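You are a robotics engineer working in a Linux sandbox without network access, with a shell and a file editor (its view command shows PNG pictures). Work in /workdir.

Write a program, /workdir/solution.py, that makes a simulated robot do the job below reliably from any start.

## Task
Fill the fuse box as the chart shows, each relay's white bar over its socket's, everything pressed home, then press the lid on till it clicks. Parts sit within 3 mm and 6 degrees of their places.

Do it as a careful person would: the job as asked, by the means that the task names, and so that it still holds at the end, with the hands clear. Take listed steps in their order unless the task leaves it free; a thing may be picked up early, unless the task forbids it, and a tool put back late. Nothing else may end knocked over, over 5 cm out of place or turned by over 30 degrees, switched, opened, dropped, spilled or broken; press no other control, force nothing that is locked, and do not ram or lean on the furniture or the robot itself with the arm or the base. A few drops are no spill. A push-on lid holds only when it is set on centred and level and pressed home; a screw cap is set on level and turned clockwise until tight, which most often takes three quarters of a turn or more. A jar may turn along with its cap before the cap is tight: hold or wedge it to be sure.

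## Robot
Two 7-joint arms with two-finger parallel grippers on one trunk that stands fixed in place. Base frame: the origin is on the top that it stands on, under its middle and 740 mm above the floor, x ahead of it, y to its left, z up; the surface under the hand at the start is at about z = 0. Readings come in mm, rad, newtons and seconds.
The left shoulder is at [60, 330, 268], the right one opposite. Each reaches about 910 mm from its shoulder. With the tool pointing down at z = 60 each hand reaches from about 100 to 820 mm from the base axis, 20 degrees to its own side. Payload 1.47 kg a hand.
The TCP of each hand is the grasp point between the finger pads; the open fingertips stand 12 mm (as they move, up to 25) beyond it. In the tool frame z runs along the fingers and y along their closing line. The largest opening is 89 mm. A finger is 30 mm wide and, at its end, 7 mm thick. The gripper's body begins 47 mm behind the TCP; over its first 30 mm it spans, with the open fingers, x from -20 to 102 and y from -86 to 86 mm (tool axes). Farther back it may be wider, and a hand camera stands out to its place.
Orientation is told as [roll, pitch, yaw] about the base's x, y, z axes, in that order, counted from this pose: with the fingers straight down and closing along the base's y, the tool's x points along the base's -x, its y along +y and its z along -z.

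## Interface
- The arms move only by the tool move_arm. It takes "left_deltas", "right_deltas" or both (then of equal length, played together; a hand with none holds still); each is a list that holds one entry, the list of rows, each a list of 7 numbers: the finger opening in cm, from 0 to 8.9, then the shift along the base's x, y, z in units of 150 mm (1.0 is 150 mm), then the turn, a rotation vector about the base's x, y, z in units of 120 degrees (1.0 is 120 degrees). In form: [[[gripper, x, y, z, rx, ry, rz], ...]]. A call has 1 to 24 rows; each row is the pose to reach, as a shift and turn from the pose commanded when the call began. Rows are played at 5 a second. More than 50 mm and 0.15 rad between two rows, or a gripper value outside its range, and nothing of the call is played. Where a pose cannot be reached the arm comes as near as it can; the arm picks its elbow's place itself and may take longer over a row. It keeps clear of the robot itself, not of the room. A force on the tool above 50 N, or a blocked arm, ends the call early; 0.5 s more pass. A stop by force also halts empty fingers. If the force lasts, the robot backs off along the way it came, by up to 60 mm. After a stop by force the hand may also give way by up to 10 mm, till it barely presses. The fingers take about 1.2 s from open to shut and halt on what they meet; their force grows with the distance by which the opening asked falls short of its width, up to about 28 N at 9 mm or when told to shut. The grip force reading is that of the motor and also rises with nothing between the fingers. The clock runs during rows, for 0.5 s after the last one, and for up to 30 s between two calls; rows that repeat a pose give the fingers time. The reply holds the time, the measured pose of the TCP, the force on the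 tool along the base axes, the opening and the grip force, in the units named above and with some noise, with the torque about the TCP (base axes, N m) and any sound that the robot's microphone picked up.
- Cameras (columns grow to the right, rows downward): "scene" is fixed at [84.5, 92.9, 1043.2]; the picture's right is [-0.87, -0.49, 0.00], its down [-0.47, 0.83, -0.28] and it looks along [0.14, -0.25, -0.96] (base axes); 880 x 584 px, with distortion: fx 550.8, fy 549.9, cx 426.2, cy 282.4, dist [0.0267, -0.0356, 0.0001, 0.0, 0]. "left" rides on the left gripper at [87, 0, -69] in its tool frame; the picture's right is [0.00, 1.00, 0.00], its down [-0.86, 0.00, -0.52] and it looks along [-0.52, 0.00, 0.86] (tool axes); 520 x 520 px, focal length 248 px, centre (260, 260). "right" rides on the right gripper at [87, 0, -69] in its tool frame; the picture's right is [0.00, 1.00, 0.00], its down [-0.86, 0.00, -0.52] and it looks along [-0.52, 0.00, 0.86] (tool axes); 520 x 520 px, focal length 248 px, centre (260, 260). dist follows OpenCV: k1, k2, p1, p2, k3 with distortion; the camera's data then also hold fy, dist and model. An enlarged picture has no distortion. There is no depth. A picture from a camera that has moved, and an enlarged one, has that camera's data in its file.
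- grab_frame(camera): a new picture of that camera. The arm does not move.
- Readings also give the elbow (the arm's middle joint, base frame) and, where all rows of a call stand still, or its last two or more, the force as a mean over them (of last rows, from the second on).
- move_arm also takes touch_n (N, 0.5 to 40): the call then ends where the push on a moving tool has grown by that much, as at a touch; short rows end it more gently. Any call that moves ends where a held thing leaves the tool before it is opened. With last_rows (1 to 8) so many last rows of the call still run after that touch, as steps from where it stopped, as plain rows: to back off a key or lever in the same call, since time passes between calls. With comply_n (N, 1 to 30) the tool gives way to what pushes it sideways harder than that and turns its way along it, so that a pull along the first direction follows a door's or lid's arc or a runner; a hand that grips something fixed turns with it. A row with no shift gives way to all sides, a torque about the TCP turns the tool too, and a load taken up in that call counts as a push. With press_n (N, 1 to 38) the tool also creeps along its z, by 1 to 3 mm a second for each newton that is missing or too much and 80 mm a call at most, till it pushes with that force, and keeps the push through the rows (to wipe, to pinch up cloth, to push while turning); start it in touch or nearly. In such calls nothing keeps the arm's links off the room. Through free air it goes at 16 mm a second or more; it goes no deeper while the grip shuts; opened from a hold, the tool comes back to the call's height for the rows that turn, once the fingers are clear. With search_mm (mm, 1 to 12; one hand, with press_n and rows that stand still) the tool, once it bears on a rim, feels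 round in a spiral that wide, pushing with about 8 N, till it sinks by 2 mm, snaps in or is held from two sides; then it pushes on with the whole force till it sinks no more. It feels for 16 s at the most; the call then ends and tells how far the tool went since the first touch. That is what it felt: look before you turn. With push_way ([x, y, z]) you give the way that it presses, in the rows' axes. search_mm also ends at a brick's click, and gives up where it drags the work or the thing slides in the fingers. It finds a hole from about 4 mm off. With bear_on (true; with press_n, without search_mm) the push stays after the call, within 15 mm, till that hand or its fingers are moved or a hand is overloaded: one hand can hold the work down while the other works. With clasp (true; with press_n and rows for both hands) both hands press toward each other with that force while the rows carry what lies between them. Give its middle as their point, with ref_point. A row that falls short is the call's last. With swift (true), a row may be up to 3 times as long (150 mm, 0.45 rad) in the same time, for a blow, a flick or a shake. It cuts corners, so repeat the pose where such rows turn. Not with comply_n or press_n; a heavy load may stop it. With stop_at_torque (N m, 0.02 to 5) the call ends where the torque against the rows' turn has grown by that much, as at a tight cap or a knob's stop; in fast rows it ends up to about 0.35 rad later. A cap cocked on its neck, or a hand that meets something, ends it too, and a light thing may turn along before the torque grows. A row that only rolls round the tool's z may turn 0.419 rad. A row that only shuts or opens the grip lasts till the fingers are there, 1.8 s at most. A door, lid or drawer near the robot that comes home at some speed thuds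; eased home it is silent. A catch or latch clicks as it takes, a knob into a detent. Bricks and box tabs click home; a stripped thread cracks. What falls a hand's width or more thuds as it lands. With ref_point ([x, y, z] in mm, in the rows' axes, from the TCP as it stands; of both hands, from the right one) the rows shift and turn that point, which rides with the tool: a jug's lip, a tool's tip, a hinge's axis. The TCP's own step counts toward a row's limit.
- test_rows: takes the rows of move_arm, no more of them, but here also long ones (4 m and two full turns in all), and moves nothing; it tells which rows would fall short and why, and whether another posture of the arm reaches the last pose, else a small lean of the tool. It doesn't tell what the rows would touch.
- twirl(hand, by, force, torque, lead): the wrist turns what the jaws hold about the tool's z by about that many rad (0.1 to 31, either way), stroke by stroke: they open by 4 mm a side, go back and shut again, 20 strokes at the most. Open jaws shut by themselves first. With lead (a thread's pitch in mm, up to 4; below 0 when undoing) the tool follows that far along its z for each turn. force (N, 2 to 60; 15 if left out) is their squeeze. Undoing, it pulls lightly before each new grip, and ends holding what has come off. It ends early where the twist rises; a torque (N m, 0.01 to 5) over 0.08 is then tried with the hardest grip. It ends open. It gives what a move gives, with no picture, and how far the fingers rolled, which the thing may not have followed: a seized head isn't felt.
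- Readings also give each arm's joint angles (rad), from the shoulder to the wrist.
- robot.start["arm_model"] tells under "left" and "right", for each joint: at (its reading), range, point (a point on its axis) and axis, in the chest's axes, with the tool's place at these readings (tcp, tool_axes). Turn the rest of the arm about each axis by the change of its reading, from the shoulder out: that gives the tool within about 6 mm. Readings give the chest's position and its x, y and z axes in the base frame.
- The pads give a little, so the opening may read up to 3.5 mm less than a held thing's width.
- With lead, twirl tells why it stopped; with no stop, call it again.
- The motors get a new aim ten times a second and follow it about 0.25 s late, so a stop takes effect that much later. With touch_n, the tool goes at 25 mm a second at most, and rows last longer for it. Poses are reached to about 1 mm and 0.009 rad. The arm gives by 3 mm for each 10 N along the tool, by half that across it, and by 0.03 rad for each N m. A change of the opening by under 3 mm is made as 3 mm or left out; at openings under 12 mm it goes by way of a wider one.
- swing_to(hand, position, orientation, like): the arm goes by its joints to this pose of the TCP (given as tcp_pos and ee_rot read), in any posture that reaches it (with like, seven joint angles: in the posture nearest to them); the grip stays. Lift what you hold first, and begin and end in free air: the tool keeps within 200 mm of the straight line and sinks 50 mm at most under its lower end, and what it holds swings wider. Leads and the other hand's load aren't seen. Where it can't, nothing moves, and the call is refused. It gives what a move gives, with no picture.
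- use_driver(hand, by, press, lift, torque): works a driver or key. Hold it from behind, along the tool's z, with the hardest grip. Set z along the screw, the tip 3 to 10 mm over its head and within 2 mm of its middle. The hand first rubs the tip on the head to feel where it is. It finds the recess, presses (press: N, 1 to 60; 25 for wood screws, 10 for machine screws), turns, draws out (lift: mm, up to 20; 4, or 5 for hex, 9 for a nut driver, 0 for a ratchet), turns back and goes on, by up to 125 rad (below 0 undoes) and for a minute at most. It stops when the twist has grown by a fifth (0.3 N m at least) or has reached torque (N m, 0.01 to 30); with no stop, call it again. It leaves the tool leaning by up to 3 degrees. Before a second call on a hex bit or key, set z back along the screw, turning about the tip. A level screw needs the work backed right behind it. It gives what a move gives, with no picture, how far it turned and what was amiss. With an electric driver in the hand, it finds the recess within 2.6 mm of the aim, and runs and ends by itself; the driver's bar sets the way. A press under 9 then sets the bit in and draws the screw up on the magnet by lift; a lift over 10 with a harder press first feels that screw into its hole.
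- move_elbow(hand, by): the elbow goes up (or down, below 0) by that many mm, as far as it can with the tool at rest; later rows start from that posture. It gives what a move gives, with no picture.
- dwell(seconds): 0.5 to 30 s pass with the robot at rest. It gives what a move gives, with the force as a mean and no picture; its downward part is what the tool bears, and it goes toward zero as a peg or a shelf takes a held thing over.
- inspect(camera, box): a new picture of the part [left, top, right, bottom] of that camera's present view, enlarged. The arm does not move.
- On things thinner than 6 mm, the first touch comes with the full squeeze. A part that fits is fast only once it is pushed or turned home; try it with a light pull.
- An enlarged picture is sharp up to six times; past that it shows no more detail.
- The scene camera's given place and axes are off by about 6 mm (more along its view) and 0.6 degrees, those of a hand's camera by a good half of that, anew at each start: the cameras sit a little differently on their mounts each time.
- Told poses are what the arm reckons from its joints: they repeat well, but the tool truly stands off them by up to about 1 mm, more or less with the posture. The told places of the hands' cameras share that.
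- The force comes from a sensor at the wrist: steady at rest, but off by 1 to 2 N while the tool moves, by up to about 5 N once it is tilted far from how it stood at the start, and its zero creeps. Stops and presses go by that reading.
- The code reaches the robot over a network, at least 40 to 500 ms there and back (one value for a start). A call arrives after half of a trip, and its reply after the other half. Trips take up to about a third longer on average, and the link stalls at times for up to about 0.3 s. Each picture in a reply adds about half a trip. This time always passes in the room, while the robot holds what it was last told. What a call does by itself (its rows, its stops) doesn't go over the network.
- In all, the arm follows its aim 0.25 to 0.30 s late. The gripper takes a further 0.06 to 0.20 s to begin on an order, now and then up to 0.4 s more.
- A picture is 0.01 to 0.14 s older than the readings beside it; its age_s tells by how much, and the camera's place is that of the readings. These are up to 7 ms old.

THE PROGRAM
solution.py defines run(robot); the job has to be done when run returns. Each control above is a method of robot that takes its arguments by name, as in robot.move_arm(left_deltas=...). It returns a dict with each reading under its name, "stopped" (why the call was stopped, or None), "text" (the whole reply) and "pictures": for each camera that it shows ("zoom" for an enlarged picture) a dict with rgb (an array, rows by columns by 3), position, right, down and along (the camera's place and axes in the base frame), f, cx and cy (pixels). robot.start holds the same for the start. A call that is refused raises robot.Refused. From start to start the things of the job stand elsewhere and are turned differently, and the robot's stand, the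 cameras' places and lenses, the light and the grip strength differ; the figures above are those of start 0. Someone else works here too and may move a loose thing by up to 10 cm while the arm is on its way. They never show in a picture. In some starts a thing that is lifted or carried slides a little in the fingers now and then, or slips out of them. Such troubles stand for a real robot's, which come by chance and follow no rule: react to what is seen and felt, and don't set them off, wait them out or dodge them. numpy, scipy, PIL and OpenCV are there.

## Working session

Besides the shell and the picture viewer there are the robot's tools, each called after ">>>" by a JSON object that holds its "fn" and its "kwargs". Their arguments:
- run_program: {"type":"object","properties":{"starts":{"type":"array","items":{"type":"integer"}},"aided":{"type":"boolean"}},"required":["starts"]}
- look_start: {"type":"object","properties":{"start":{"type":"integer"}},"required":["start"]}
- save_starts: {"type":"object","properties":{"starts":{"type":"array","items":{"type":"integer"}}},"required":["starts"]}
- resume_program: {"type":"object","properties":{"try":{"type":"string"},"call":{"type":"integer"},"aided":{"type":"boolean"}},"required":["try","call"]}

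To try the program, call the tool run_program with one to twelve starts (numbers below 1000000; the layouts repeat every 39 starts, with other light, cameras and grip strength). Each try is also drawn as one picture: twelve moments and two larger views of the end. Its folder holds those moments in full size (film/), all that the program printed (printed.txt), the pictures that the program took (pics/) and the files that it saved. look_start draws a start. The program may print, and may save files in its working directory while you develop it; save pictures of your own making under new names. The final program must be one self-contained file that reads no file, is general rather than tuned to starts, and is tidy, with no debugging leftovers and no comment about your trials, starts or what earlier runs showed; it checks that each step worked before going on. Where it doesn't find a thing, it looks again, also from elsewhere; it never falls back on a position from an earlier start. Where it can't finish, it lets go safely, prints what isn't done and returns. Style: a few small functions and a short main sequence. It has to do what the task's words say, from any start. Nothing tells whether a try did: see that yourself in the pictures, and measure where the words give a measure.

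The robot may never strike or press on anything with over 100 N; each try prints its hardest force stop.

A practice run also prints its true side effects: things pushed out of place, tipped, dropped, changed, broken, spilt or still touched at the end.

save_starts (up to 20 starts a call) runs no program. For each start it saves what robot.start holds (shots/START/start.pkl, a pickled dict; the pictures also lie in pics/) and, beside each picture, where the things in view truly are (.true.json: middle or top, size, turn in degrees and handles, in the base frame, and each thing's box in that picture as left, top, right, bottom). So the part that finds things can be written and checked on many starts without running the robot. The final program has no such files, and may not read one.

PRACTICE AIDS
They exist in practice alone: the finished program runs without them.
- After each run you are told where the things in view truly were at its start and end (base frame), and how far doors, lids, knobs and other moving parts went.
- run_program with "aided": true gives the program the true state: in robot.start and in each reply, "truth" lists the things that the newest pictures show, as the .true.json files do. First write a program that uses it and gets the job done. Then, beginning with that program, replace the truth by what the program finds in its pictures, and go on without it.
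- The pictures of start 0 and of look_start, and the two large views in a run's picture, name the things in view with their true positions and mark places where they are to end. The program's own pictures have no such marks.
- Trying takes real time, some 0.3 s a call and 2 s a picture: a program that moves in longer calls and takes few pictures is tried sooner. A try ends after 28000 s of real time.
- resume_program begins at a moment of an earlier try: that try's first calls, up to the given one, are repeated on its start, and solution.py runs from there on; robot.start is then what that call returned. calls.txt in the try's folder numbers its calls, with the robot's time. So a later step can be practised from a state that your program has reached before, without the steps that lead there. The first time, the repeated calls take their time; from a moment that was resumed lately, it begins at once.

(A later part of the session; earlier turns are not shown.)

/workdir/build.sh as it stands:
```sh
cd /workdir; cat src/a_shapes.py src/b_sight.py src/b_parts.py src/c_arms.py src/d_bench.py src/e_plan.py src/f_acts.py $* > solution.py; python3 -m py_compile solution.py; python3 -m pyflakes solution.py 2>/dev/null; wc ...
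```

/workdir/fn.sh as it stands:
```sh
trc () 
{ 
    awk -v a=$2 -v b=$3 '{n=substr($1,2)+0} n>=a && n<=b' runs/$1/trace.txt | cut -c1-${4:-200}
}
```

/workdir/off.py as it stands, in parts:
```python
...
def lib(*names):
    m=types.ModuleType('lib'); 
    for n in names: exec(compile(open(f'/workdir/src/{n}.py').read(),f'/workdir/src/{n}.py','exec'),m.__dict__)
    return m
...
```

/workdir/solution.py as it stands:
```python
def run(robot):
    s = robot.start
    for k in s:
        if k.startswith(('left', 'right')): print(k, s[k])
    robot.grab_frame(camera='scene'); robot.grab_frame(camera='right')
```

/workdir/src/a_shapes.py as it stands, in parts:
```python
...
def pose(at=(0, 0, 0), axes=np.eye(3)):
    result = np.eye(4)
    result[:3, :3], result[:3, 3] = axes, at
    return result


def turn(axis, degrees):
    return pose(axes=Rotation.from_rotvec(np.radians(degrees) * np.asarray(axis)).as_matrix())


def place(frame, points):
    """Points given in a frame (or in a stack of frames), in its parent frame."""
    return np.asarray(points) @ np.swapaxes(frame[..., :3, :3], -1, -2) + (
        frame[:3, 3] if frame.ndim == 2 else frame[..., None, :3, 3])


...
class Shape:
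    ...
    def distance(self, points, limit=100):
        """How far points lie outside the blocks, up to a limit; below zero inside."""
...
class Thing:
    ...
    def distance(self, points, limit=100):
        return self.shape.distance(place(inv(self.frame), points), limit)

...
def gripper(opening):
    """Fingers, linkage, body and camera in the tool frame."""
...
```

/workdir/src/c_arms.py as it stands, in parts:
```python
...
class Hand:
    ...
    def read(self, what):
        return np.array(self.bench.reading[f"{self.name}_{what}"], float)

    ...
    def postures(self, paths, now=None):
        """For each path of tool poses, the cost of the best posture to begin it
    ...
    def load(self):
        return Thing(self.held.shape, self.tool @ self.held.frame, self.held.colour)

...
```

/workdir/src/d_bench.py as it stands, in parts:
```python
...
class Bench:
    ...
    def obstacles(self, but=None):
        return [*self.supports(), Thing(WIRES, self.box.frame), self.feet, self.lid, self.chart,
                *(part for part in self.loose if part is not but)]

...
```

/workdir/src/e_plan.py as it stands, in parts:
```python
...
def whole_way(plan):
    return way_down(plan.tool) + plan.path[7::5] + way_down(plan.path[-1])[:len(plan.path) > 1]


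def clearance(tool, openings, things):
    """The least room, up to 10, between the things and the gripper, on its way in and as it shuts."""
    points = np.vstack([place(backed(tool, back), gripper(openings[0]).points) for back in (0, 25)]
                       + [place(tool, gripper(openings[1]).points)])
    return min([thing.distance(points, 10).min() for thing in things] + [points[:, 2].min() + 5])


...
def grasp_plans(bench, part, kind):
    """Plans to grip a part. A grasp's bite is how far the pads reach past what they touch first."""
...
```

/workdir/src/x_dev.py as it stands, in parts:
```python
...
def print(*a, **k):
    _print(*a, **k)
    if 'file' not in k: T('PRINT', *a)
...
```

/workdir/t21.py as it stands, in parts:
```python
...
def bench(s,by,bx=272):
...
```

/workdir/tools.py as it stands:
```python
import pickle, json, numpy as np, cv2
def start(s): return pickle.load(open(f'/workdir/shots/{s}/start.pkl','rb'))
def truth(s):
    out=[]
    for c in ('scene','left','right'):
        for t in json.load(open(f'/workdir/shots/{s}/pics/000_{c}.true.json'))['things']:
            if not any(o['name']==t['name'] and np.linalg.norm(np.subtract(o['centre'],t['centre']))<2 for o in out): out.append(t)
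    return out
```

```bash
cd /workdir && ls runs/033_start85/pics runs/034_start85/pics | tr '\n' ' '; python3 - <<'EOF'
import cv2,glob,numpy as np
fs=['runs/032_start85/pics/000_scene.png',sorted(glob.glob('runs/033_start85/pics/*scene.png'))[-1],sorted(glob.glob('runs/034_start85/pics/*scene.png'))[-1]]
ims=[cv2.imread(f)[0:520,200:720] for f in fs]; cv2.imwrite('v/a.jpg',np.hstack(ims))
EOF
. ./fn.sh; trc 032_start85 0 55 150 | grep "chart\|red fuse\|blue fuse\|white fuse" | head; grep -h "vs fuse chart" runs/032_start85/trace.txt | head -3 | cut -c1-160
```

```text
runs/033_start85/pics: 099_scene.json 099_scene.png 100_right.json 100_right.png  runs/034_start85/pics: 100_scene.json 100_scene.png 101_right.json 101_right.png [11 24s] chart ['black', 'yellow', 'black', 'blue', 'yellow', 'red', 'green', 'blue', 'orange', 'green', 'white'] [ 463.6 -249.7  133.2] lid [ 204.  -
[34 71s]   recognise the blue fuse [ 359.  -125.     4.2] [133.8  87.   -0. ] merit 125 0.77 4.0s vs blue blade fuse [ 0.2  0.6 -0.1] tilt 88
[35 71s]   recognise the red fuse [354.4 -84.4   4.2] [142.8  87.   -0. ] merit 121 0.79 1.1s vs red blade fuse [ 0.3  0.9 -0.1] tilt 88
[41 71s]   recognise the white fuse [ 166.9 -276.4   23.2] [-15.1  -0.   -0. ] merit -20 0.01 0.9s 
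[46 71s]   recognise the white fuse [323.7 -58.8   4.2] [-82.6  87.    0. ] merit 122 0.79 1.1s vs white blade fuse [ 0.9  1.2 -0.1] tilt 87
[47 71s]   recognise the white fuse [156.9  98.9  23.2] [16.2  0.  -0. ] merit -13 0.28 1.0s 
[48 71s]   recognise the white fuse [  54.8 -419.7    4.2] [-22.5  87.    0. ] merit -0 0.00 0.8s 
[176 380s]   recognise the white fuse [616.6  11.5  10.6] [-25.2  58.1 171.5] merit 53 0.43 13.7s vs fuse chart [ 119.6  -14.8 -119.2] tilt 0
[247 710s]   recognise the green fuse [501.7  57.9  23.2] [-116.7    0.     0. ] merit 29 0.46 14.9s vs fuse chart [  -4.3   34.9 -115.9] tilt 0
[278 873s]   recognise the green fuse [497.3  61.3  12.8] [ 153.2  -40.2 -170.8] merit 32 0.30 13.3s vs fuse chart [  -4.8   37.4 -115.6] tilt 0
```

View /workdir/v/a.jpg

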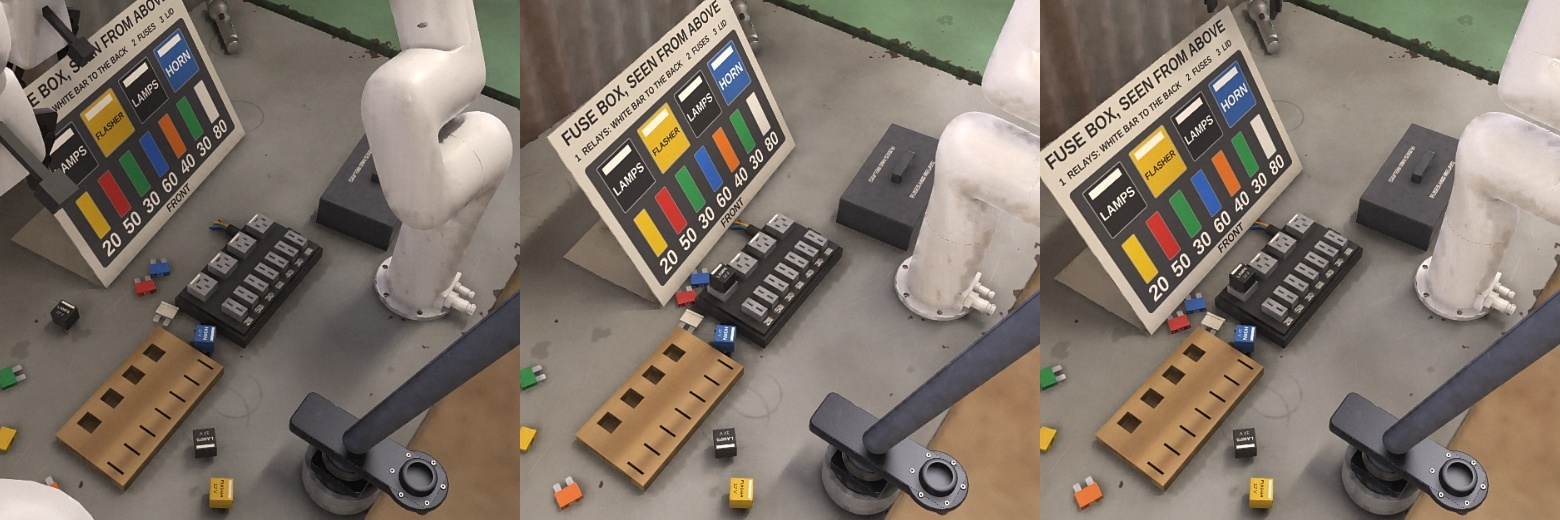

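```bash
cd /workdir && cat > t28.py <<'EOF'
import glob,re,json,numpy as np,tools
from off import *
L=lib('a_shapes')
for s in range(39):
    st=tools.start(s); T=[t for t in tools.truth(s) if 'chart' in t['name']]
    seen=[]
    for f in sorted(glob.glob('runs/0[23]*_start*/trace.txt')):
        n=int(f.split('start')[1].split('/')[0])
        if n%39==s:
            m=re.search(r"chart \[.*?\] \[(.*?)\]",open(f).read())
            if m: seen.append((n,np.array([float(x) for x in m[1].split()])))
    if not T: print(s,'no truth',[(n,p[:2].round().tolist()) for n,p in seen]); continue
    c=np.array(T[0]['centre']); fr=L.pose(c)@L.turn(L.Z,T[0]['yaw']+90)@L.turn(L.Y,-62); ch=L.Thing(L.CHART,fr); gaps=[]
    for h in ('left','right'):
        tool=L.pose(st[h+'_tcp_pos'],L.Rotation.from_euler('xyz',st[h+'_ee_rot']).as_matrix())@L.DOWN
        gaps.append(round(ch.distance(L.place(tool,L.gripper(89).points),999).min()))
    d=[(n,(p-c)[:2].round().astype(int).tolist()) for n,p in seen]
    if min(gaps)<40 or any(np.hypot(*x)>12 for _,x in d): print(s,c,T[0]['yaw'],'L',st['left_tcp_pos'],'R',st['right_tcp_pos'],'gap',gaps,d)
EOF
python3 t28.py; cat runs/032_start85/pics/000_right.json | head -c 400; echo; cat runs/030_start46/pics/000_right.json | head -c 400
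```

```text
0 [ 639. -270.  133.] -99.0 L [388.9, 45.6, 312.4] R [549.7, -329.7, 312.7] gap [321, 129] [(0, [-22, 2]), (0, [-22, 3]), (0, [-22, 2])]
1 [ 621. -298.  133.] -108.0 L [461.8, -29.1, 340.5] R [418.4, -478.4, 329.0] gap [273, 193] [(40, [-28, 9])]
2 [ 571. -175.  133.] -100.0 L [514.9, 101.2, 269.3] R [354.8, -165.6, 351.6] gap [129, 266] [(80, [-25, 2])]
3 [ 623. -180.  133.] -91.0 L [410.2, 213.8, 267.7] R [549.8, -330.9, 267.6] gap [272, 106] [(81, [-24, -2])]
4 [ 590. -255.  133.] -83.0 L [389.9, -38.7, 331.4] R [388.9, -509.2, 276.2] gap [231, 247] [(82, [-20, 1])]
5 [ 594. -139.  133.] -88.0 L [468.0, 211.7, 281.7] R [363.0, -146.3, 318.1] gap [181, 271] [(5, [-26, -4]), (83, [-26, 4])]
6 [ 642. -227.  133.] -90.0 L [388.6, 46.3, 304.2] R [381.8, -261.6, 314.5] gap [286, 296] [(6, [-26, 4]), (6, [-26, 4]), (84, [-21, 3])]
7 [ 552. -247.  133.] -85.0 L [375.6, 111.3, 343.9] R [646.3, -180.1, 216.2] gap [240, -2] [(46, [-87, 0]), (85, [-88, -3])]
8 [526.  19. 133.] -90.0 L [422.7, 481.6, 285.8] R [433.5, -329.9, 285.2] gap [242, 162] [(8, [-22, -2])]
9 [ 563. -197.  133.] -100.0 L [451.0, 104.4, 251.6] R [420.2, -266.1, 296.5] gap [175, 164] [(9, [-24, 8])]
10 [ 609. -262.  133.] -95.0 L [462.8, 11.2, 342.5] R [454.3, -405.1, 285.1] gap [225, 174] [(49, [-28, 4])]
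12 [ 588. -241.  133.] -86.0 L [509.9, 24.1, 332.2] R [446.1, -397.4, 301.4] gap [131, 192] [(51, [-27, -7])]
13 [ 618. -303.  133.] -71.0 L [461.8, 31.1, 312.8] R [355.7, -341.3, 348.4] gap [156, 299] [(52, [-28, -8])]
14 [ 640. -241.  133.] -93.0 L [384.9, -72.6, 349.1] R [382.9, -513.7, 329.0] gap [313, 291] [(53, [-19, 1])]
15 [600. -95. 133.] -85.0 L [514.3, -11.3, 285.6] R [355.3, -296.5, 339.1] gap [118, 305] [(54, [-30, -2])]
16 [ 642. -211.  133.] -101.0 L [391.3, 247.5, 275.7] R [376.5, -108.0, 309.7] gap [366, 304] [(55, [-24, 4])]
17 [595.  83. 133.] -79.0 L [504.8, 434.0, 272.6] R [461.7, 28.9, 307.0] gap [125, 180] [(56, [-27, -4])]
18 [ 592. -225.  133.] -75.0 L [420.0, 195.2, 314.5] R [411.2, -212.2, 273.2] gap [229, 188] [(57, [-19, -3])]
20 [ 588. -306.  133.] -103.0 L [388.2, -52.0, 295.4] R [366.1, -464.3, 344.6] gap [271, 234] [(20, [-18, 8]), (20, [-18, 7])]
21 [ 633. -203.  133.] -73.0 L [503.6, 19.3, 302.9] R [394.2, -354.5, 293.9] gap [126, 286] [(60, [-12, -4])]
22 [ 560. -313.  133.] -97.0 L [450.0, 107.0, 256.9] R [549.4, -330.2, 257.0] gap [229, 42] [(61, [-25, 4])]
23 [ 648. -243.  133.] -80.0 L [388.2, 50.4, 289.4] R [438.1, -278.1, 252.3] gap [254, 218] [(62, [-20, 1])]
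24 [627. -23. 133.] -94.0 L [407.8, 219.6, 285.7] R [363.2, -145.7, 337.4] gap [258, 299] [(63, [-26, 5])]
25 [ 540. -177.  133.] -106.0 L [461.3, 34.2, 224.5] R [359.5, -291.4, 327.6] gap [131, 187] [(25, [-24, 8]), (25, [-24, 8])]
26 [ 581. -193.  133.] -86.0 L [462.6, -6.7, 352.1] R [340.8, -526.5, 355.3] gap [177, 320] [(26, [-35, -1])]
27 [ 586. -271.  133.] -109.0 L [436.8, 153.0, 268.8] R [439.9, -275.3, 315.0] gap [296, 174] [(66, [-22, 9])]
28 [576. 162. 133.] -93.0 L [68.2, 730.3, 347.0] R [462.9, 3.2, 328.4] gap [622, 163] [(67, [-28, 2])]
30 [ 640. -176.  133.] -80.0 L [462.4, 13.5, 329.1] R [384.1, -371.1, 299.8] gap [198, 305] [(30, [-19, -3]), (30, [-20, -3]), (30, [-19, -3]), (69, [-21, 0])]
31 [593. 141. 133.] -80.0 L [405.9, 381.3, 311.6] R [552.7, -83.3, 278.1] gap [199, 112] [(31, [-27, -4]), (31, [-26, -3])]
32 [ 608. -325.  133.] -82.0 L [462.4, -14.9, 310.6] R [383.1, -477.6, 354.7] gap [174, 295] [(32, [-22, -4])]
33 [540. 162. 133.] -87.0 L [68.7, 730.5, 345.4] R [460.8, 39.0, 259.0] gap [579, 114] [(72, [-32, 1])]
34 [ 544. -128.  133.] -91.0 L [382.5, 81.2, 287.4] R [420.3, -288.0, 325.0] gap [199, 177] [(73, [-22, 2])]
35 [549. -92. 133.] -90.0 L [383.0, 82.1, 317.5] R [390.9, -247.4, 325.1] gap [214, 211] [(74, [-30, 0])]
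36 [ 612. -127.  133.] -86.0 L [471.3, 226.6, 253.9] R [446.9, -119.8, 249.2] gap [177, 178] [(75, [-28, 2])]
37 [ 636. -323.  133.] -100.0 L [454.1, 90.1, 266.9] R [421.7, -327.9, 257.6] gap [285, 218] [(37, [-18, 10])]
38 [ 633. -275.  133.] -84.0 L [385.9, 68.0, 285.7] R [464.3, -359.7, 267.2] gap [266, 196] [(77, [-22, -3])]
{"position": [559.9, -179.7, 286.1], "right": [-0.0012, 1.0, 0.0008], "down": [0.8559, 0.0006, 0.5172], "along": [0.5172, 0.0012, -0.8559], "f": 247.5, "cx": 260.0, "cy": 260.0, "age_s": 0.029}
{"position": [559.9, -180.0, 286.2], "right": [0.0008, 1.0, -0.0002], "down": [0.855, -0.0005, 0.5186], "along": [0.5186, -0.0006, -0.855], "f": 247.5, "cx": 260.0, "cy": 260.0, "age_s": 0.096}
```

```bash
cd /workdir && sh build.sh src/x_dev.py >/dev/null
grep -n "black relay" runs/032_start80/trace.txt | grep "\[ *3[78][0-9]\.[0-9]* *-2[01]\|PRINT\|plan" | head -12 | cut -c1-175; ls runs/032_start80/o0042* runs/032_start84/film; python3 - <<'EOF'
import cv2,numpy as np,glob
a=cv2.imread('runs/032_start80/o0042_rec.jpg')
f=cv2.imread('runs/032_start84/film.png'); print(f.shape)
h,w=f.shape[:2]; b=f[int(h*.62):]; b=cv2.resize(b,None,fx=520/b.shape[0],fy=520/b.shape[0],interpolation=cv2.INTER_AREA)
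cv2.imwrite('v/a.jpg',np.hstack([a,b]))
EOF
```

```text
13:[42 73s]   recognise the black relay [ 386.5 -211.8   14. ] [108.3  -0.   90. ] merit 124 0.73 2.8s vs lamp relay [-0.1 -1.7 -0. ] tilt 90
86:[136 494s] plan the black relay plug right [337.5 262.1  44.9] [-90.1  -0.    0. ]  open 41 w 28.0 cost 1.5 0.2s
88:[139 529s] plan the black relay plug right [337.  263.6  44.9] [-88.9   0.    0. ]  open 41 w 28.0 cost 0.7 0.2s
181:[287 995s] plan the black relay pass left [429.2 523.3  43.1] [-152.3  -27.4   37. ]  open 41 w 28.0 cost 6.8 0.2s
183:[292 1003s] PRINT Setback: the black relay is no longer where it was seen
328:[499 2022s] PRINT Setback: there is no way to grip the black relay
329:[499 2022s] PRINT Setback: there is no way to grip the black relay
330:[499 2022s] PRINT Setback: there is no way to grip the black relay
331:[499 2022s] PRINT Setback: there is no way to grip the black relay
332:[499 2022s] PRINT Setback: there is no way to grip the black relay
333:[499 2022s] PRINT Setback: there is no way to grip the black relay
334:[499 2022s] PRINT Setback: there is no way to grip the black relay
runs/032_start80/o0042_rec.jpg

runs/032_start84/film:
00_0s.png
01_61s.png
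02_131s.png
03_216s.png
04_356s.png
05_565s.png
06_923s.png
07_1232s.png
08_1516s.png
09_1779s.png
10_2188s.png
11_2661s.png
(1000, 1280, 3)
```

View /workdir/v/a.jpg

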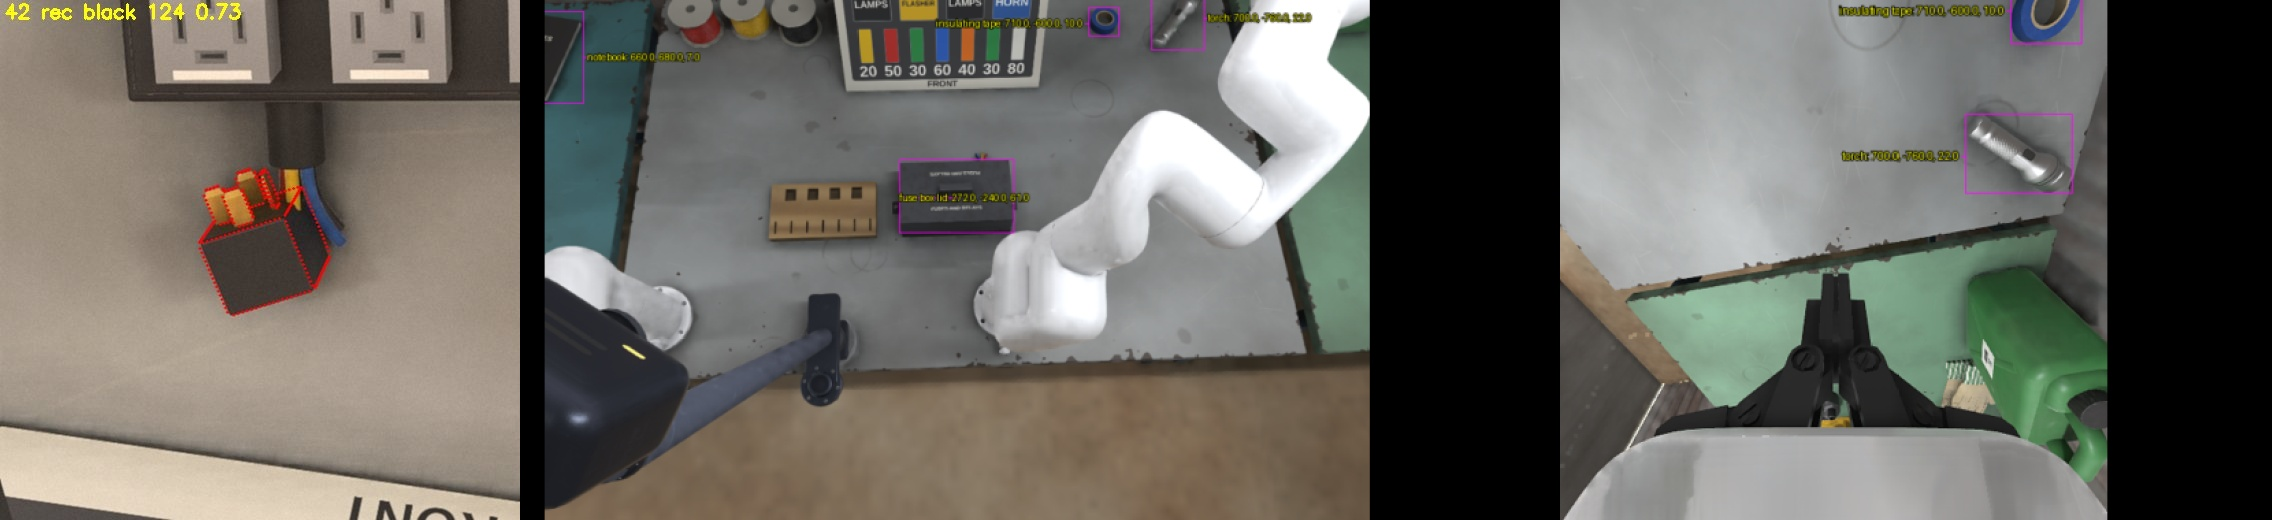

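```bash
cd /workdir && cat t21.py | head -30; cat > t29.py <<'EOF'
from t21 import *
B=pickle.load(open('boxes.pkl','rb'))
b=bench(2,B[2][1],B[2][0]); print(b.box.frame[:3,3],b.chart.frame[:3,3])
R=[L.Thing(L.RELAY,b.box.frame@L.pose(p),c) for p,c in zip(L.RELAY_SOCKETS,'black yellow black blue'.split())]
b.seated=[R[0],R[1],R[3]]; b.empty=[R[2]]+b.empty
p=L.Thing(L.RELAY,L.pose((386.5,-211.8,14),L.Rotation.from_euler('ZYX',[108.3,0,90],degrees=True).as_matrix())@L.pose(-L.RELAY.centre),'black'); b.loose.append(p)
def ang(f): return np.degrees(L.Rotation.from_matrix((f@L.DOWN)[:3,:3]).as_euler('ZYX')).round()
names=['box','holder','fit']+['seated']*3+['wires','feet','lid','chart']+['loose']*20
for kind in ('plug','pass','shift'):
    out=[]
    for q in L.grasp_plans(b,p,kind):
        o=round(q.width+6); r=[L.clearance(q.tool,(o,round(q.width)),[t]) for t in b.obstacles(p)]
        out.append((min(r),names[int(np.argmin(r))],ang(q.tool),round(q.width),round(q.cost),sorted(np.round(r,1))[1],q))
    out.sort(key=lambda x:-x[0]); print(kind,len(out))
    for x in out[:6]: print('  ',round(x[0],1),*x[1:-1],[h.postures([L.whole_way(x[-1])])[0][0].round(1) for h in b.hands])
EOF
python3 t29.py
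```

```text
from off import *
import tools
L=lib('a_shapes','b_sight','b_parts','c_arms','d_bench','e_plan','f_acts')
class R: Refused=Exception
def bench(s,by,bx=272):
    R.start=tools.start(s); b=L.Bench(R); T=tools.truth(s)
    b.box=L.Thing(L.BOX,L.pose((bx,by,0))); b.holder=L.Thing(L.HOLDER,L.pose((bx-6.7,by+264,0)))
    t=[t for t in T if 'lid' in t['name']][0]; b.lid=L.Thing(L.LID,L.pose([*t['centre'][:2],0])@L.turn(L.Z,t['yaw']-90))
    t=[t for t in T if 'chart' in t['name']][0]; b.chart=L.Thing(L.CHART,L.pose([*t['centre'][:2],0])@L.turn(L.Z,t['yaw']+90)@L.pose((-96.5,0,0))@L.CHART_SLOPE)
    b.empty=[L.Thing(L.FUSE,b.box.frame@L.pose(p)@L.turn(L.Z,90),c) for p,c in zip(L.FUSE_SOCKETS,'yellow red green blue orange green white'.split())]
    b.seated=[L.Thing(L.RELAY,b.box.frame@L.pose(p)) for p in L.RELAY_SOCKETS]
    b.loose=[L.Thing(L.FUSE,L.pose(t['centre'])@truthR(L,t)@L.pose((0,0,-4.45)),tcol(t)) for t in T if 'blade' in t['name']]
    return b
if __name__=='__main__':
    b=bench(9,-240)
    for p in b.loose:
        t=time.time(); q=L.best_plan(b,[p]); print(L.title(p),q.kind,q.hand.name,q.tool[:3,3],np.degrees(L.Rotation.from_matrix((q.tool@L.DOWN)[:3,:3]).as_euler('ZYX')),q.opening,round(q.width,1),round(q.cost,1),round(time.time()-t,1))
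[ 272. -140.    0.] [ 545.32 -170.47  132.44]
plug 0
pass 2
   -6.0 wires [18.  0.  0.] 28 2 -6.0 [np.float64(0.9), np.float64(1.2)]
   -6.0 wires [-162.    0.    0.] 28 2 -6.0 [np.float64(1.5), np.float64(1.0)]
shift 826
   10.0 box [108. -15.   0.] 38 30 10.0 [np.float64(inf), np.float64(1.1)]
   10.0 box [108. -30.   0.] 38 28 10.0 [np.float64(inf), np.float64(1.2)]
   10.0 box [123.   0.   0.] 42 29 10.0 [np.float64(1.2), np.float64(1.1)]
   10.0 box [123. -15.   0.] 42 25 10.0 [np.float64(inf), np.float64(1.1)]
   10.0 box [123. -15.   0.] 42 30 10.0 [np.float64(inf), np.float64(1.1)]
   10.0 box [138.  -0.   0.] 44 26 10.0 [np.float64(1.2), np.float64(1.1)]
```

```bash
cd /workdir && . ./fn.sh; trc 032_start80 30 46 150; ls runs/032_start80/k00* | head -4; ls runs/032_start80/pics | sed -n 30,52p | tr '\n' ' '; grep -c "recognise" runs/032_start80/trace.txt; grep "recognise" runs/032_start80/trace.txt | awk '{for(i=1;i<=NF;i++) if($i=="merit" && $(i+1)>=35 && $(i+2)>=0.52) print}' | grep black | cut -c1-150 | tail -12
```

```text
[33 73s]   recognise the blue relay [413.1 223.   24.4] [135.2  -0.    0. ] merit 167 0.85 3.6s vs horn relay [-0.9 -2.  -0.5] tilt 0
[34 73s]   recognise the green fuse [143.9  54.2   4.2] [126.  87.  -0.] merit 137 0.84 1.0s vs green blade fuse [-0.6 -1.8 -0.1] tilt 87
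[35 73s]   recognise the yellow relay [334.6  -0.6  14. ] [ -87.1  -90.  -110. ] merit 156 0.72 3.9s vs flasher relay [-1.  -0.9 -0. ] tilt 90
[36 73s]   recognise the green fuse [184.1  36.8   4.2] [108.2  87.   -0. ] merit 125 0.81 1.1s vs green blade fuse [ 0.  -2.  -0.1] tilt 87
[37 73s]   recognise the red fuse [ 93.4 152.8   4.2] [47. 87.  0.] merit 137 0.80 1.0s vs red blade fuse [-0.7 -2.7 -0.1] tilt 87
[38 73s]   recognise the white fuse [118.8 209.3   4.2] [-16.5  87.    0. ] merit 124 0.82 1.0s vs white blade fuse [-0.1 -3.  -0.1] tilt 87
[39 73s]   recognise the black relay [337.5 262.1  24.4] [-90.1  -0.    0. ] merit 169 0.83 2.7s vs lamp relay [-1.5 -1.9 -0.5] tilt 0
[40 73s]   recognise the yellow fuse [370.9  71.3   4.2] [-172.7   87.    -0. ] merit 131 0.81 3.8s vs yellow blade fuse [-0.1 -0.9 -0.1] tilt 87
[41 73s]   recognise the blue fuse [380.5 -89.9   4.2] [133.3  87.   -0. ] merit 132 0.82 4.1s vs blue blade fuse [-0.3 -1.3 -0.1] tilt 87
[42 73s]   recognise the black relay [ 386.5 -211.8   14. ] [108.3  -0.   90. ] merit 124 0.73 2.8s vs lamp relay [-0.1 -1.7 -0. ] tilt 90
[43 73s]   recognise the white fuse [ 163.7 -213.8    4.2] [38.2 87.  -0. ] merit 90 0.75 0.9s vs orange blade fuse [-0.  -1.6 -0.1] tilt 87
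[44 73s]   recognise the black relay [ 364.9 -432.5   14. ] [36.8 90.   0. ] merit 40 0.22 12.5s vs fuse box lid [ 87.2  61.  -25. ] tilt 0
[45 73s]   recognise the black relay [ 342.4 -399.6   14. ] [-151.9  -90.     0. ] merit 38 0.29 14.6s vs fuse box lid [ 64.2  94.7 -25. ] tilt 0
[46 73s]   recognise the black relay [ 271.5 -417.    14. ] [-48.4 -90.    0. ] merit -6 0.24 2.8s 
runs/032_start80/k0044.pkl
runs/032_start80/k0045.pkl
runs/032_start80/k0049.pkl
runs/032_start80/k0052.pkl
039_right.png 042_right.json 042_right.png 043_zoom.json 043_zoom.png 044_zoom.json 044_zoom.png 046_zoom.json 046_zoom.png 047_zoom.json 047_zoom.png 049_zoom.json 049_zoom.png 050_zoom.json 050_zoom.png 051_zoom.json 051_zoom.png 052_zoom.json 052_zoom.png 054_zoom.json 054_zoom.png 055_zoom.json 055_zoom.png 288
[162 563s]   recognise the black relay [555.2 151.6  19.8] [-37.2 -21.7  99.3] merit 57 0.54 12.5s vs horn relay [144.5 -68.5   1.7] tilt 0
[172 601s]   recognise the black relay [489.1  30.2  17.7] [ 21.9  12.8 -84.5] merit 39 0.55 13.5s vs yellow blade fuse [114.2 -48.3  13.2] tilt 87
[236 868s]   recognise the black relay [427.8 502.5  22.1] [-43.2 -32.3 147. ] merit 48 0.52 8.2s vs horn relay [ 14.1 281.6   7.3] tilt 0
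[319 1105s]   recognise the black relay [485.2  44.6  20.2] [-153.5  -29.3   82.8] merit 35 0.54 16.8s vs yellow blade fuse [110.5 -33.8  15.5] tilt 8
[332 1210s]   recognise the black relay [275.4 -16.7  22.4] [ 84.   41.3 -37.5] merit 43 0.52 14.6s vs flasher relay [-51.3 -22.1   4.9] tilt 90
[347 1338s]   recognise the black relay [548.8 259.9  18.9] [ 35.6  -6.7 111.2] merit 38 0.52 14.7s vs yellow blade fuse [168.4 191.2  17. ] tilt 87
[348 1338s]   recognise the black relay [ 323.5 -226.7   19.3] [-149.1  -68.8  -30.8] merit 35 0.53 17.8s vs horn relay [ 10.9 -11.6 -35.6] tilt 1
[424 1686s]   recognise the black relay [ 335.1 -354.2   17.9] [174.8 -69.2 176.1] merit 54 0.53 14.0s vs horn relay [  33.6 -140.1  -33. ] tilt 1
[450 1766s]   recognise the black relay [269.  -16.1  23.8] [91.6 43.7  8. ] merit 46 0.52 19.8s vs lamp relay [-37.7  44.9 -34.5] tilt 3
[453 1766s]   recognise the black relay [498.6 437.8  20. ] [-155.6  -27.8   83.5] merit 35 0.55 15.0s vs yellow blade fuse [123.8 359.4  15.4] tilt 8
[462 1874s]   recognise the black relay [ 322.2 -224.5   20.9] [-138.6  -60.3  -42.8] merit 40 0.59 17.1s vs horn relay [  9.7  -9.  -34.2] tilt 1
[470 1921s]   recognise the black relay [ 329.  -134.7   17.8] [-90.6  20.2 173.7] merit 54 0.56 19.3s vs blue blade fuse [-55.4 -43.7  19.3] tilt 87
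```

```bash
cd /workdir && wc -l src/*.py && cat build.sh && cat src/c_arms.py
```

```text
  229 src/a_shapes.py
  129 src/b_parts.py
  228 src/b_sight.py
  293 src/c_arms.py
  206 src/d_bench.py
  168 src/e_plan.py
  414 src/f_acts.py
   23 src/x_bench.py
   48 src/x_collect.py
   89 src/x_dev.py
   29 src/x_fault.py
    6 src/x_lidonly.py
   25 src/x_probe.py
   35 src/x_probe2.py
   10 src/x_res.py
 1932 total
cd /workdir; cat src/a_shapes.py src/b_sight.py src/b_parts.py src/c_arms.py src/d_bench.py src/e_plan.py src/f_acts.py $* > solution.py; python3 -m py_compile solution.py; python3 -m pyflakes solution.py 2>/dev/null; wc -l solution.py

# ------------------------------------------------------------------- arms

# Balls (centre in the tool frame, radius) that cover the wrist and the gripper.
TOOL_BALLS = np.array([(0, 0, -275, 42), (0, 0, -230, 40), (0, 0, -185, 40), (0, 10, -135, 42), (0, -10, -135, 42),
                       (0, 26, -78, 33), (0, -26, -78, 33), (-42, 0, -100, 24), (95, 0, -82, 23), (55, 0, -107, 16),
                       (0, 45, -45, 18), (0, -45, -45, 18), (0, 20, -12, 17), (0, -20, -12, 17)], float)
RADII = np.r_[48, 45, 45, 45, 48, 48, 45, 40, 45, 44, 42, 42, 40, 35, 35, 40, TOOL_BALLS[:, 3]]
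MARGINS = np.r_[np.full(19, 12), np.full(7, -14), np.full(4, -60)]
UPPER_ARM, FOREARM = slice(0, 5), slice(13, None)
REST = np.array([1.57, -0.3, -2.2, 1.5, -0.25, 1.45, -2.0])


class Arm:
    """Kinematics of one arm; every method takes a stack of postures."""

    def __init__(self, model, chest):
        self.zero, self.limits = np.array(model["at"]), np.array(model["range"]).T
        self.pivots, self.axes = place(chest, model["point"]), unit(np.array(model["axis"]) @ chest[:3, :3].T)
        self.zero_tool = chest @ pose(model["tcp"], Rotation.from_matrix(np.array(model["tool_axes"]).T).as_matrix())
        self.side = np.sign(self.axes[0, 2])

    def chain(self, angles):
        """The tool's pose, and a point on and the way of each joint's axis."""
        frames, pivots, axes = np.tile(np.eye(4), (len(angles), 1, 1)), [], []
        for pivot, axis, angle in zip(self.pivots, self.axes, (angles - self.zero).T[..., None, None]):
            pivots.append(frames[:, :3, :3] @ pivot + frames[:, :3, 3])
            axes.append(frames[:, :3, :3] @ axis)
            cross = np.cross(np.eye(3), axis)
            frames[:, :3, :3] = frames[:, :3, :3] @ (np.eye(3) + np.sin(angle) * cross + (1 - np.cos(angle)) * cross @ cross)
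            frames[:, :3, 3] = pivots[-1] - frames[:, :3, :3] @ pivot
        return frames @ self.zero_tool, np.stack(pivots, 1), np.stack(axes, 1)

    def solve(self, tools, angles, rounds=30):
        """Postures for the tool poses, found from the given ones, and which fit."""
        for _ in range(rounds):
            now, pivots, axes = self.chain(angles)
            miss = offset(now, tools) / [300, 300, 300, 1, 1, 1]
            gain = np.concatenate([np.cross(axes, now[:, None, :3, 3] - pivots) / 300, axes], 2)
            step = (gain @ np.linalg.solve(gain.transpose(0, 2, 1) @ gain + 0.003 * np.eye(6), miss[..., None]))[..., 0]
            step /= np.maximum(1, np.abs(step).max(1, keepdims=True) / 0.5)
            angles = np.clip(angles + step, self.limits[0] + 0.06, self.limits[1] - 0.06)
        return angles, np.linalg.norm(miss, axis=1) < 0.004

    def balls(self, angles):
        tools, pivots, axes = self.chain(angles)
        shoulder, elbow, wrist = pivots[:, 1], pivots[:, 3], pivots[:, 4]
        upper, fore = unit(pivots[:, 2] - shoulder), axes[:, 4] * self.side
        at_shoulder, at_elbow, at_wrist = (self.side * axes[:, k] for k in (1, 3, 5))
        bend = wrist - 215 * fore
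        links = [shoulder, *(shoulder + 80 * at_shoulder + d * upper for d in (0, 70, 140)), shoulder + 170 * upper,
                 shoulder + 240 * upper, elbow, elbow + 40 * at_elbow, elbow - 75 * at_elbow,
                 (elbow + bend) / 2 - 75 * at_elbow, bend - 70 * at_elbow, bend, wrist - 140 * fore,
                 wrist - 70 * fore - 35 * at_wrist, wrist - 60 * at_wrist, wrist]
        return np.concatenate([np.stack(links, 1), place(tools, TOOL_BALLS[:, :3])], 1)

    def room(self, angles, things, other, margins=0):
        """The least room to spare from the bench, the things, the arm itself and the other arm's balls."""
        balls = self.balls(angles)
        gaps = np.min([balls[..., 2]] + [thing.distance(balls.reshape(-1, 3)).reshape(len(balls), -1)
                                         for thing in things], 0) - RADII - margins
        own = ball_gap(balls[:, FOREARM], RADII[FOREARM], balls[:, UPPER_ARM], RADII[UPPER_ARM])
        return np.min([gaps[:, 6:].min(1), own - 5, ball_gap(balls, RADII, other, RADII) - 25], 0)

    def seeds(self, tools):
        """For each tool pose, elbow-up postures with the wrist either way to solve from."""
        way = tools[:, :3, 3] - 200 * tools[:, :3, 2] - self.pivots[0]
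        heading = np.arctan2(way[:, 1], way[:, 0]) * self.side
        table = np.array([(lean, -0.4, -lean, 2.2, roll, bend, twist) for lean in (-0.9, 0, 0.9)
                          for roll, bend in ((0, 1.3), (2.4, -0.8), (-2.4, -0.8)) for twist in (-1.6, 1.6)])
        return table + heading[:, None, None] * np.eye(7)[0]


def ball_gap(balls, radii, others, other_radii):
    return (np.linalg.norm(balls[:, :, None] - others[:, None], axis=3) - radii[:, None] - other_radii).min((1, 2))


class Hand:
    """One arm with its gripper and camera, moving among the things of a bench."""

    def __init__(self, bench, name):
        start = bench.reading
        self.bench, self.name = bench, name
        self.arm = Arm(start["arm_model"][name], pose(start["chest position"], np.array(start["chest axes"]).T))
        self.side, self.mount, self.grey = np.sign(self.arm.pivots[0, 1]), np.eye(4), None
        self.asked, self.held, self.other = 89, None, None
        self.rest_tool = self.arm.chain(REST[None])[0][0]

    def read(self, what):
        return np.array(self.bench.reading[f"{self.name}_{what}"], float)

    @property
    def tool(self):
        return pose(self.read("tcp_pos"), Rotation.from_euler("xyz", self.read("ee_rot")).as_matrix()) @ DOWN

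    @property
    def opening(self):
        return self.bench.reading[f"{self.name}_opening"]

    @property
    def angles(self):
        return self.read("joint angles")

    def postures(self, paths, now=None):
        """For each path of tool poses, the cost of the best posture to begin it
        with (infinite if there is none), and that posture."""
        paths, now = np.asarray(paths), self.angles if now is None else now
        seeds = np.concatenate([self.arm.seeds(paths[:, 0]), np.tile(now, (len(paths), 1, 1))], 1)
        count, things = seeds.shape[1], self.bench.large_things()
        aside = self.other.arm.balls(REST[None])
        angles, cost = seeds.reshape(-1, 7), 0
        for k in range(paths.shape[1]):
            angles, good = self.arm.solve(np.repeat(paths[:, k], count, 0), angles, 8 if k else 30)
            first = angles if k == 0 else first
            slack = np.minimum(angles - self.arm.limits[0], self.arm.limits[1] - angles)
            room = np.full(len(angles), -99.0)
            if good.any():
                room[good] = self.arm.room(angles[good], things, aside, MARGINS)
            here = 12 * np.maximum(0.35 - slack, 0).sum(1) + np.maximum(25 - room, 0) / 6 + np.where(room > 0, 0, np.inf)
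            cost = np.maximum(cost, here + np.maximum(380 - self.arm.chain(angles)[1][:, 3, 2], 0) / 30)
        cost = cost + np.abs(first - now) @ [0.4, 0.4, 0.3, 0.3, 0.4, 0.3, 0.15] + 1.5 * (first[:, 5] < 0) + 4 * (np.abs(first[:, 2]) > 1.4)
        best = cost.reshape(-1, count).argmin(1) + count * np.arange(len(paths))
        return cost[best], first[best]

    def way_room(self, postures, other, ends=2):
        """Above zero if the way through the postures is clear, or hardly tighter than at its ends (or at its start)."""
        way = np.vstack([np.linspace(a, b, 16) for a, b in zip(postures, postures[1:])])
        things, balls = self.bench.large_things(), self.other.arm.balls(other[None])
        rooms, heights = self.arm.room(way, things, balls), self.arm.chain(way)[0][:, 2, 3]
        return min(rooms.min() - min(23, *rooms[[0, -1][:ends]]) + 3, heights.min() - min(200, *heights[[0, -1]]) + 25)

    def route(self, goal, other):
        """Postures to pass on a clear way to the goal."""
        ends = np.array([self.angles, goal])
        ways = [[]]
        for height in (230, 360, 480):
            tools = self.arm.chain(ends)[0]
            tools[:, 2, 3] = np.maximum(tools[:, 2, 3], height)
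            high, across = self.arm.solve(tools, ends)[0], self.arm.solve(tools[1:], ends[:1])[0]
            ways += [[high[0]], [high[1]], list(high), [across[0], high[1]]]
        for way in ways + [[REST], [high[0], REST, high[1]]]:
            if self.way_room([ends[0], *way, goal], other) > 0:
                return way
        raise NoWay

    def swing(self, angles, tool=None, splits=3):
        """Go to a posture by the joints; in shorter swings if a long one is refused."""
        tool = self.arm.chain(angles[None])[0][0] if tool is None else tool
        turned = Rotation.from_matrix((tool @ DOWN)[:3, :3]).as_euler("xyz")
        try:
            self.bench.call("swing_to", hand=self.name, position=tool[:3, 3].tolist(), orientation=turned.tolist(),
                            like=angles.tolist())
        except NoWay:
            if not splits:
                raise
            halfway = (self.angles + angles) / 2
            halfway[5] = np.copysign(max(abs(halfway[5]), 0.13), halfway[5])  # not with the wrist straight
            self.swing(halfway, None, splits - 1)
            self.swing(angles, tool, splits - 1)
        if not self.is_at(tool, 6):
            raise Setback(f"the {self.name} hand did not get to {tool[:3, 3].round()}")

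    def travel(self, tool, goal):
        """Swing along a clear route. If there is none, edge into the open for another try and return False."""
        try:
            for angles in self.route(goal, self.other.angles):
                self.swing(angles)
            self.swing(goal, tool)
        except NoWay:
            self.edge_away()
            return False
        return True

    def edge_away(self):
        """Glide a short way toward the open, to where the arm has more room."""
        tools = np.array([pose(60 * way) @ self.tool for way in unit(grid([-1, 0, 1], [-1, 0, 1], [0.2, 1]))])
        postures, good = self.arm.solve(tools, np.tile(self.angles, (len(tools), 1)))
        rooms = self.arm.room(postures, self.bench.large_things(), self.other.arm.balls(self.other.angles[None]))
        costs = np.linalg.norm(offset(tools, eased(self.tool, 200))[:, :3], axis=1) / 4 - np.minimum(rooms, 45)
        for k in np.argsort(costs):
            if good[k] and self.way_room([self.angles, postures[k]], self.other.angles, 1) > 0:
                return self.glide((tools[k], 30))

    def go(self, *path, alone=False):
        """Bring the tool to the path's first pose, in a posture from which the rest can follow.
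        The other arm makes way first, unless this one is to go alone."""
        for ease in (0, 70, 140):
            entry = eased(path[0], ease)
            cost, goal = self.postures([[entry, *path]])
            if np.isinf(cost[0]):
                continue
            if not alone:
                self.other.retire()
            if self.travel(entry, goal[0]):
                return self.glide((path[0], 35)) if ease else None
        raise NoWay(f"the {self.name} arm finds no way to {path[-1][:3, 3].round()}")

    def retire(self):
        if np.abs(self.angles - REST).max() > 0.2 and not any(self.travel(self.rest_tool, REST) for _ in range(4)):
            raise NoWay(f"the {self.name} arm can't make way")

    def is_at(self, tool, within):
        miss = offset(self.tool, tool)
        return np.linalg.norm(miss[:3]) < within and np.linalg.norm(miss[3:]) < 0.06

    def rows(self, *legs):
        """Shifts and turns from here through the legs, each a tool pose and the longest step toward it."""
        rows, last = [], self.tool
        for tool, pace in legs:
            step = offset(last, tool)
            count = int(max(np.linalg.norm(step[:3]) / pace, np.linalg.norm(step[3:]) / 0.12)) + 1
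            rows += list(moved(last, np.outer(np.arange(1, count + 1) / count, step)))
            last = tool
        return moved(np.eye(4), offset(self.tool, np.array(rows)))

    def deltas(self, steps):
        return {f"{self.name}_deltas": [[[self.asked / 10, *(step[:3] / 150).tolist(), *np.degrees(step[3:] / 120).tolist()]
                                         for step in steps]]}

    def can_glide(self, *tools):
        steps = offset(self.tool, np.array(tools))
        return "fall short" not in self.bench.ask("test_rows", **self.deltas(steps))["text"]

    def glide(self, *legs, **stops):
        """Move along straight lines, in as many calls as the rows need."""
        rows, start = self.rows(*legs), np.eye(4)
        for first in range(0, len(rows), 24):
            self.bench.call("move_arm", **self.deltas(offset(start, rows[first:first + 24])), **stops)
            start = rows[min(first + 24, len(rows)) - 1]
            if self.bench.reading["stopped"]:
                break

    def press(self, force, **options):
        """Push down, or pull up with a force below zero.
        Unless told otherwise the tool gives way sideways, so that the push is straight."""
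        self.bench.call("move_arm", **self.deltas(np.zeros((8, 6))), press_n=abs(force),
                        push_way=[0, 0, -1 if force > 0 else 1], **options or {"comply_n": 1.5})

    def grip(self, opening):
        self.asked = float(np.clip(opening, 0, 89))
        self.bench.call("move_arm", **self.deltas(np.zeros((1, 6))))
        return self.opening

    def pinch(self, width):
        """Shut step by step till the fingers hold something lightly."""
        for opening in np.arange(width - 4, 18, -3.5):
            if self.grip(opening) > opening + 2.5:
                break
        return self.opening

    def take(self, thing, level):
        """Note a thing as held, and a tool pose in which it can be put down."""
        self.held, self.level = Thing(thing.shape, inv(self.tool) @ thing.frame, thing.colour), level

    @property
    def load(self):
        return Thing(self.held.shape, self.tool @ self.held.frame, self.held.colour)

    def let_go(self, opening):
        self.held = None
        self.grip(opening)

    def look(self, point=None, span=70):
        """A picture of the whole view, or of so many mm around a point; None if that is out of view."""
        if point is None:
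            picture = self.bench.ask("grab_frame", camera=self.name)["pictures"][self.name]
        else:
            local = place(inv(self.tool @ CAMERA @ self.mount), point)
            focal = self.bench.focal
            middle, half = 260 + focal * local[:2] / max(local[2], 1), int(np.clip(focal * span / 2 / max(local[2], 1), 44, 260))
            if np.abs(middle - 260).max() > 255:
                return None
            corner = np.clip(middle - half, 0, 520 - 2 * half).astype(int).tolist()
            picture = self.bench.ask("inspect", camera=self.name,
                                     box=corner + [c + 2 * half for c in corner])["pictures"]["zoom"]
        view = View(picture, self, [Thing(gripper(round(self.other.opening)), self.other.tool), self.bench.seen_feet]
                    + [Balls(hand.arm.balls(hand.angles[None])[0, :21], RADII[:21] + 5) for hand in (self.other,)]
                    + [Balls(self.arm.balls(self.angles[None])[0, :13], RADII[:13] + 5)])
        view.covers.append(Thing(gripper(round(self.opening)), view.told @ inv(CAMERA)))
        return view


def eased(tool, distance):
    """The tool, shifted toward the open space over the middle of the bench."""
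    way = np.array([380, tool[1, 3], max(340, tool[2, 3] + 30)]) - tool[:3, 3]
    return pose(unit(way) * min(distance, np.linalg.norm(way))) @ tool


def sighting(point, distance, heading, slant):
    """The tool pose whose camera sees a point from a distance, slanted from straight down toward a heading."""
    tool = turn(Z, heading) @ turn(Y, 31.14 - slant) @ DOWN
    return pose(point - distance * (tool @ CAMERA)[:3, 2] - (tool @ CAMERA)[:3, 3]) @ tool
```

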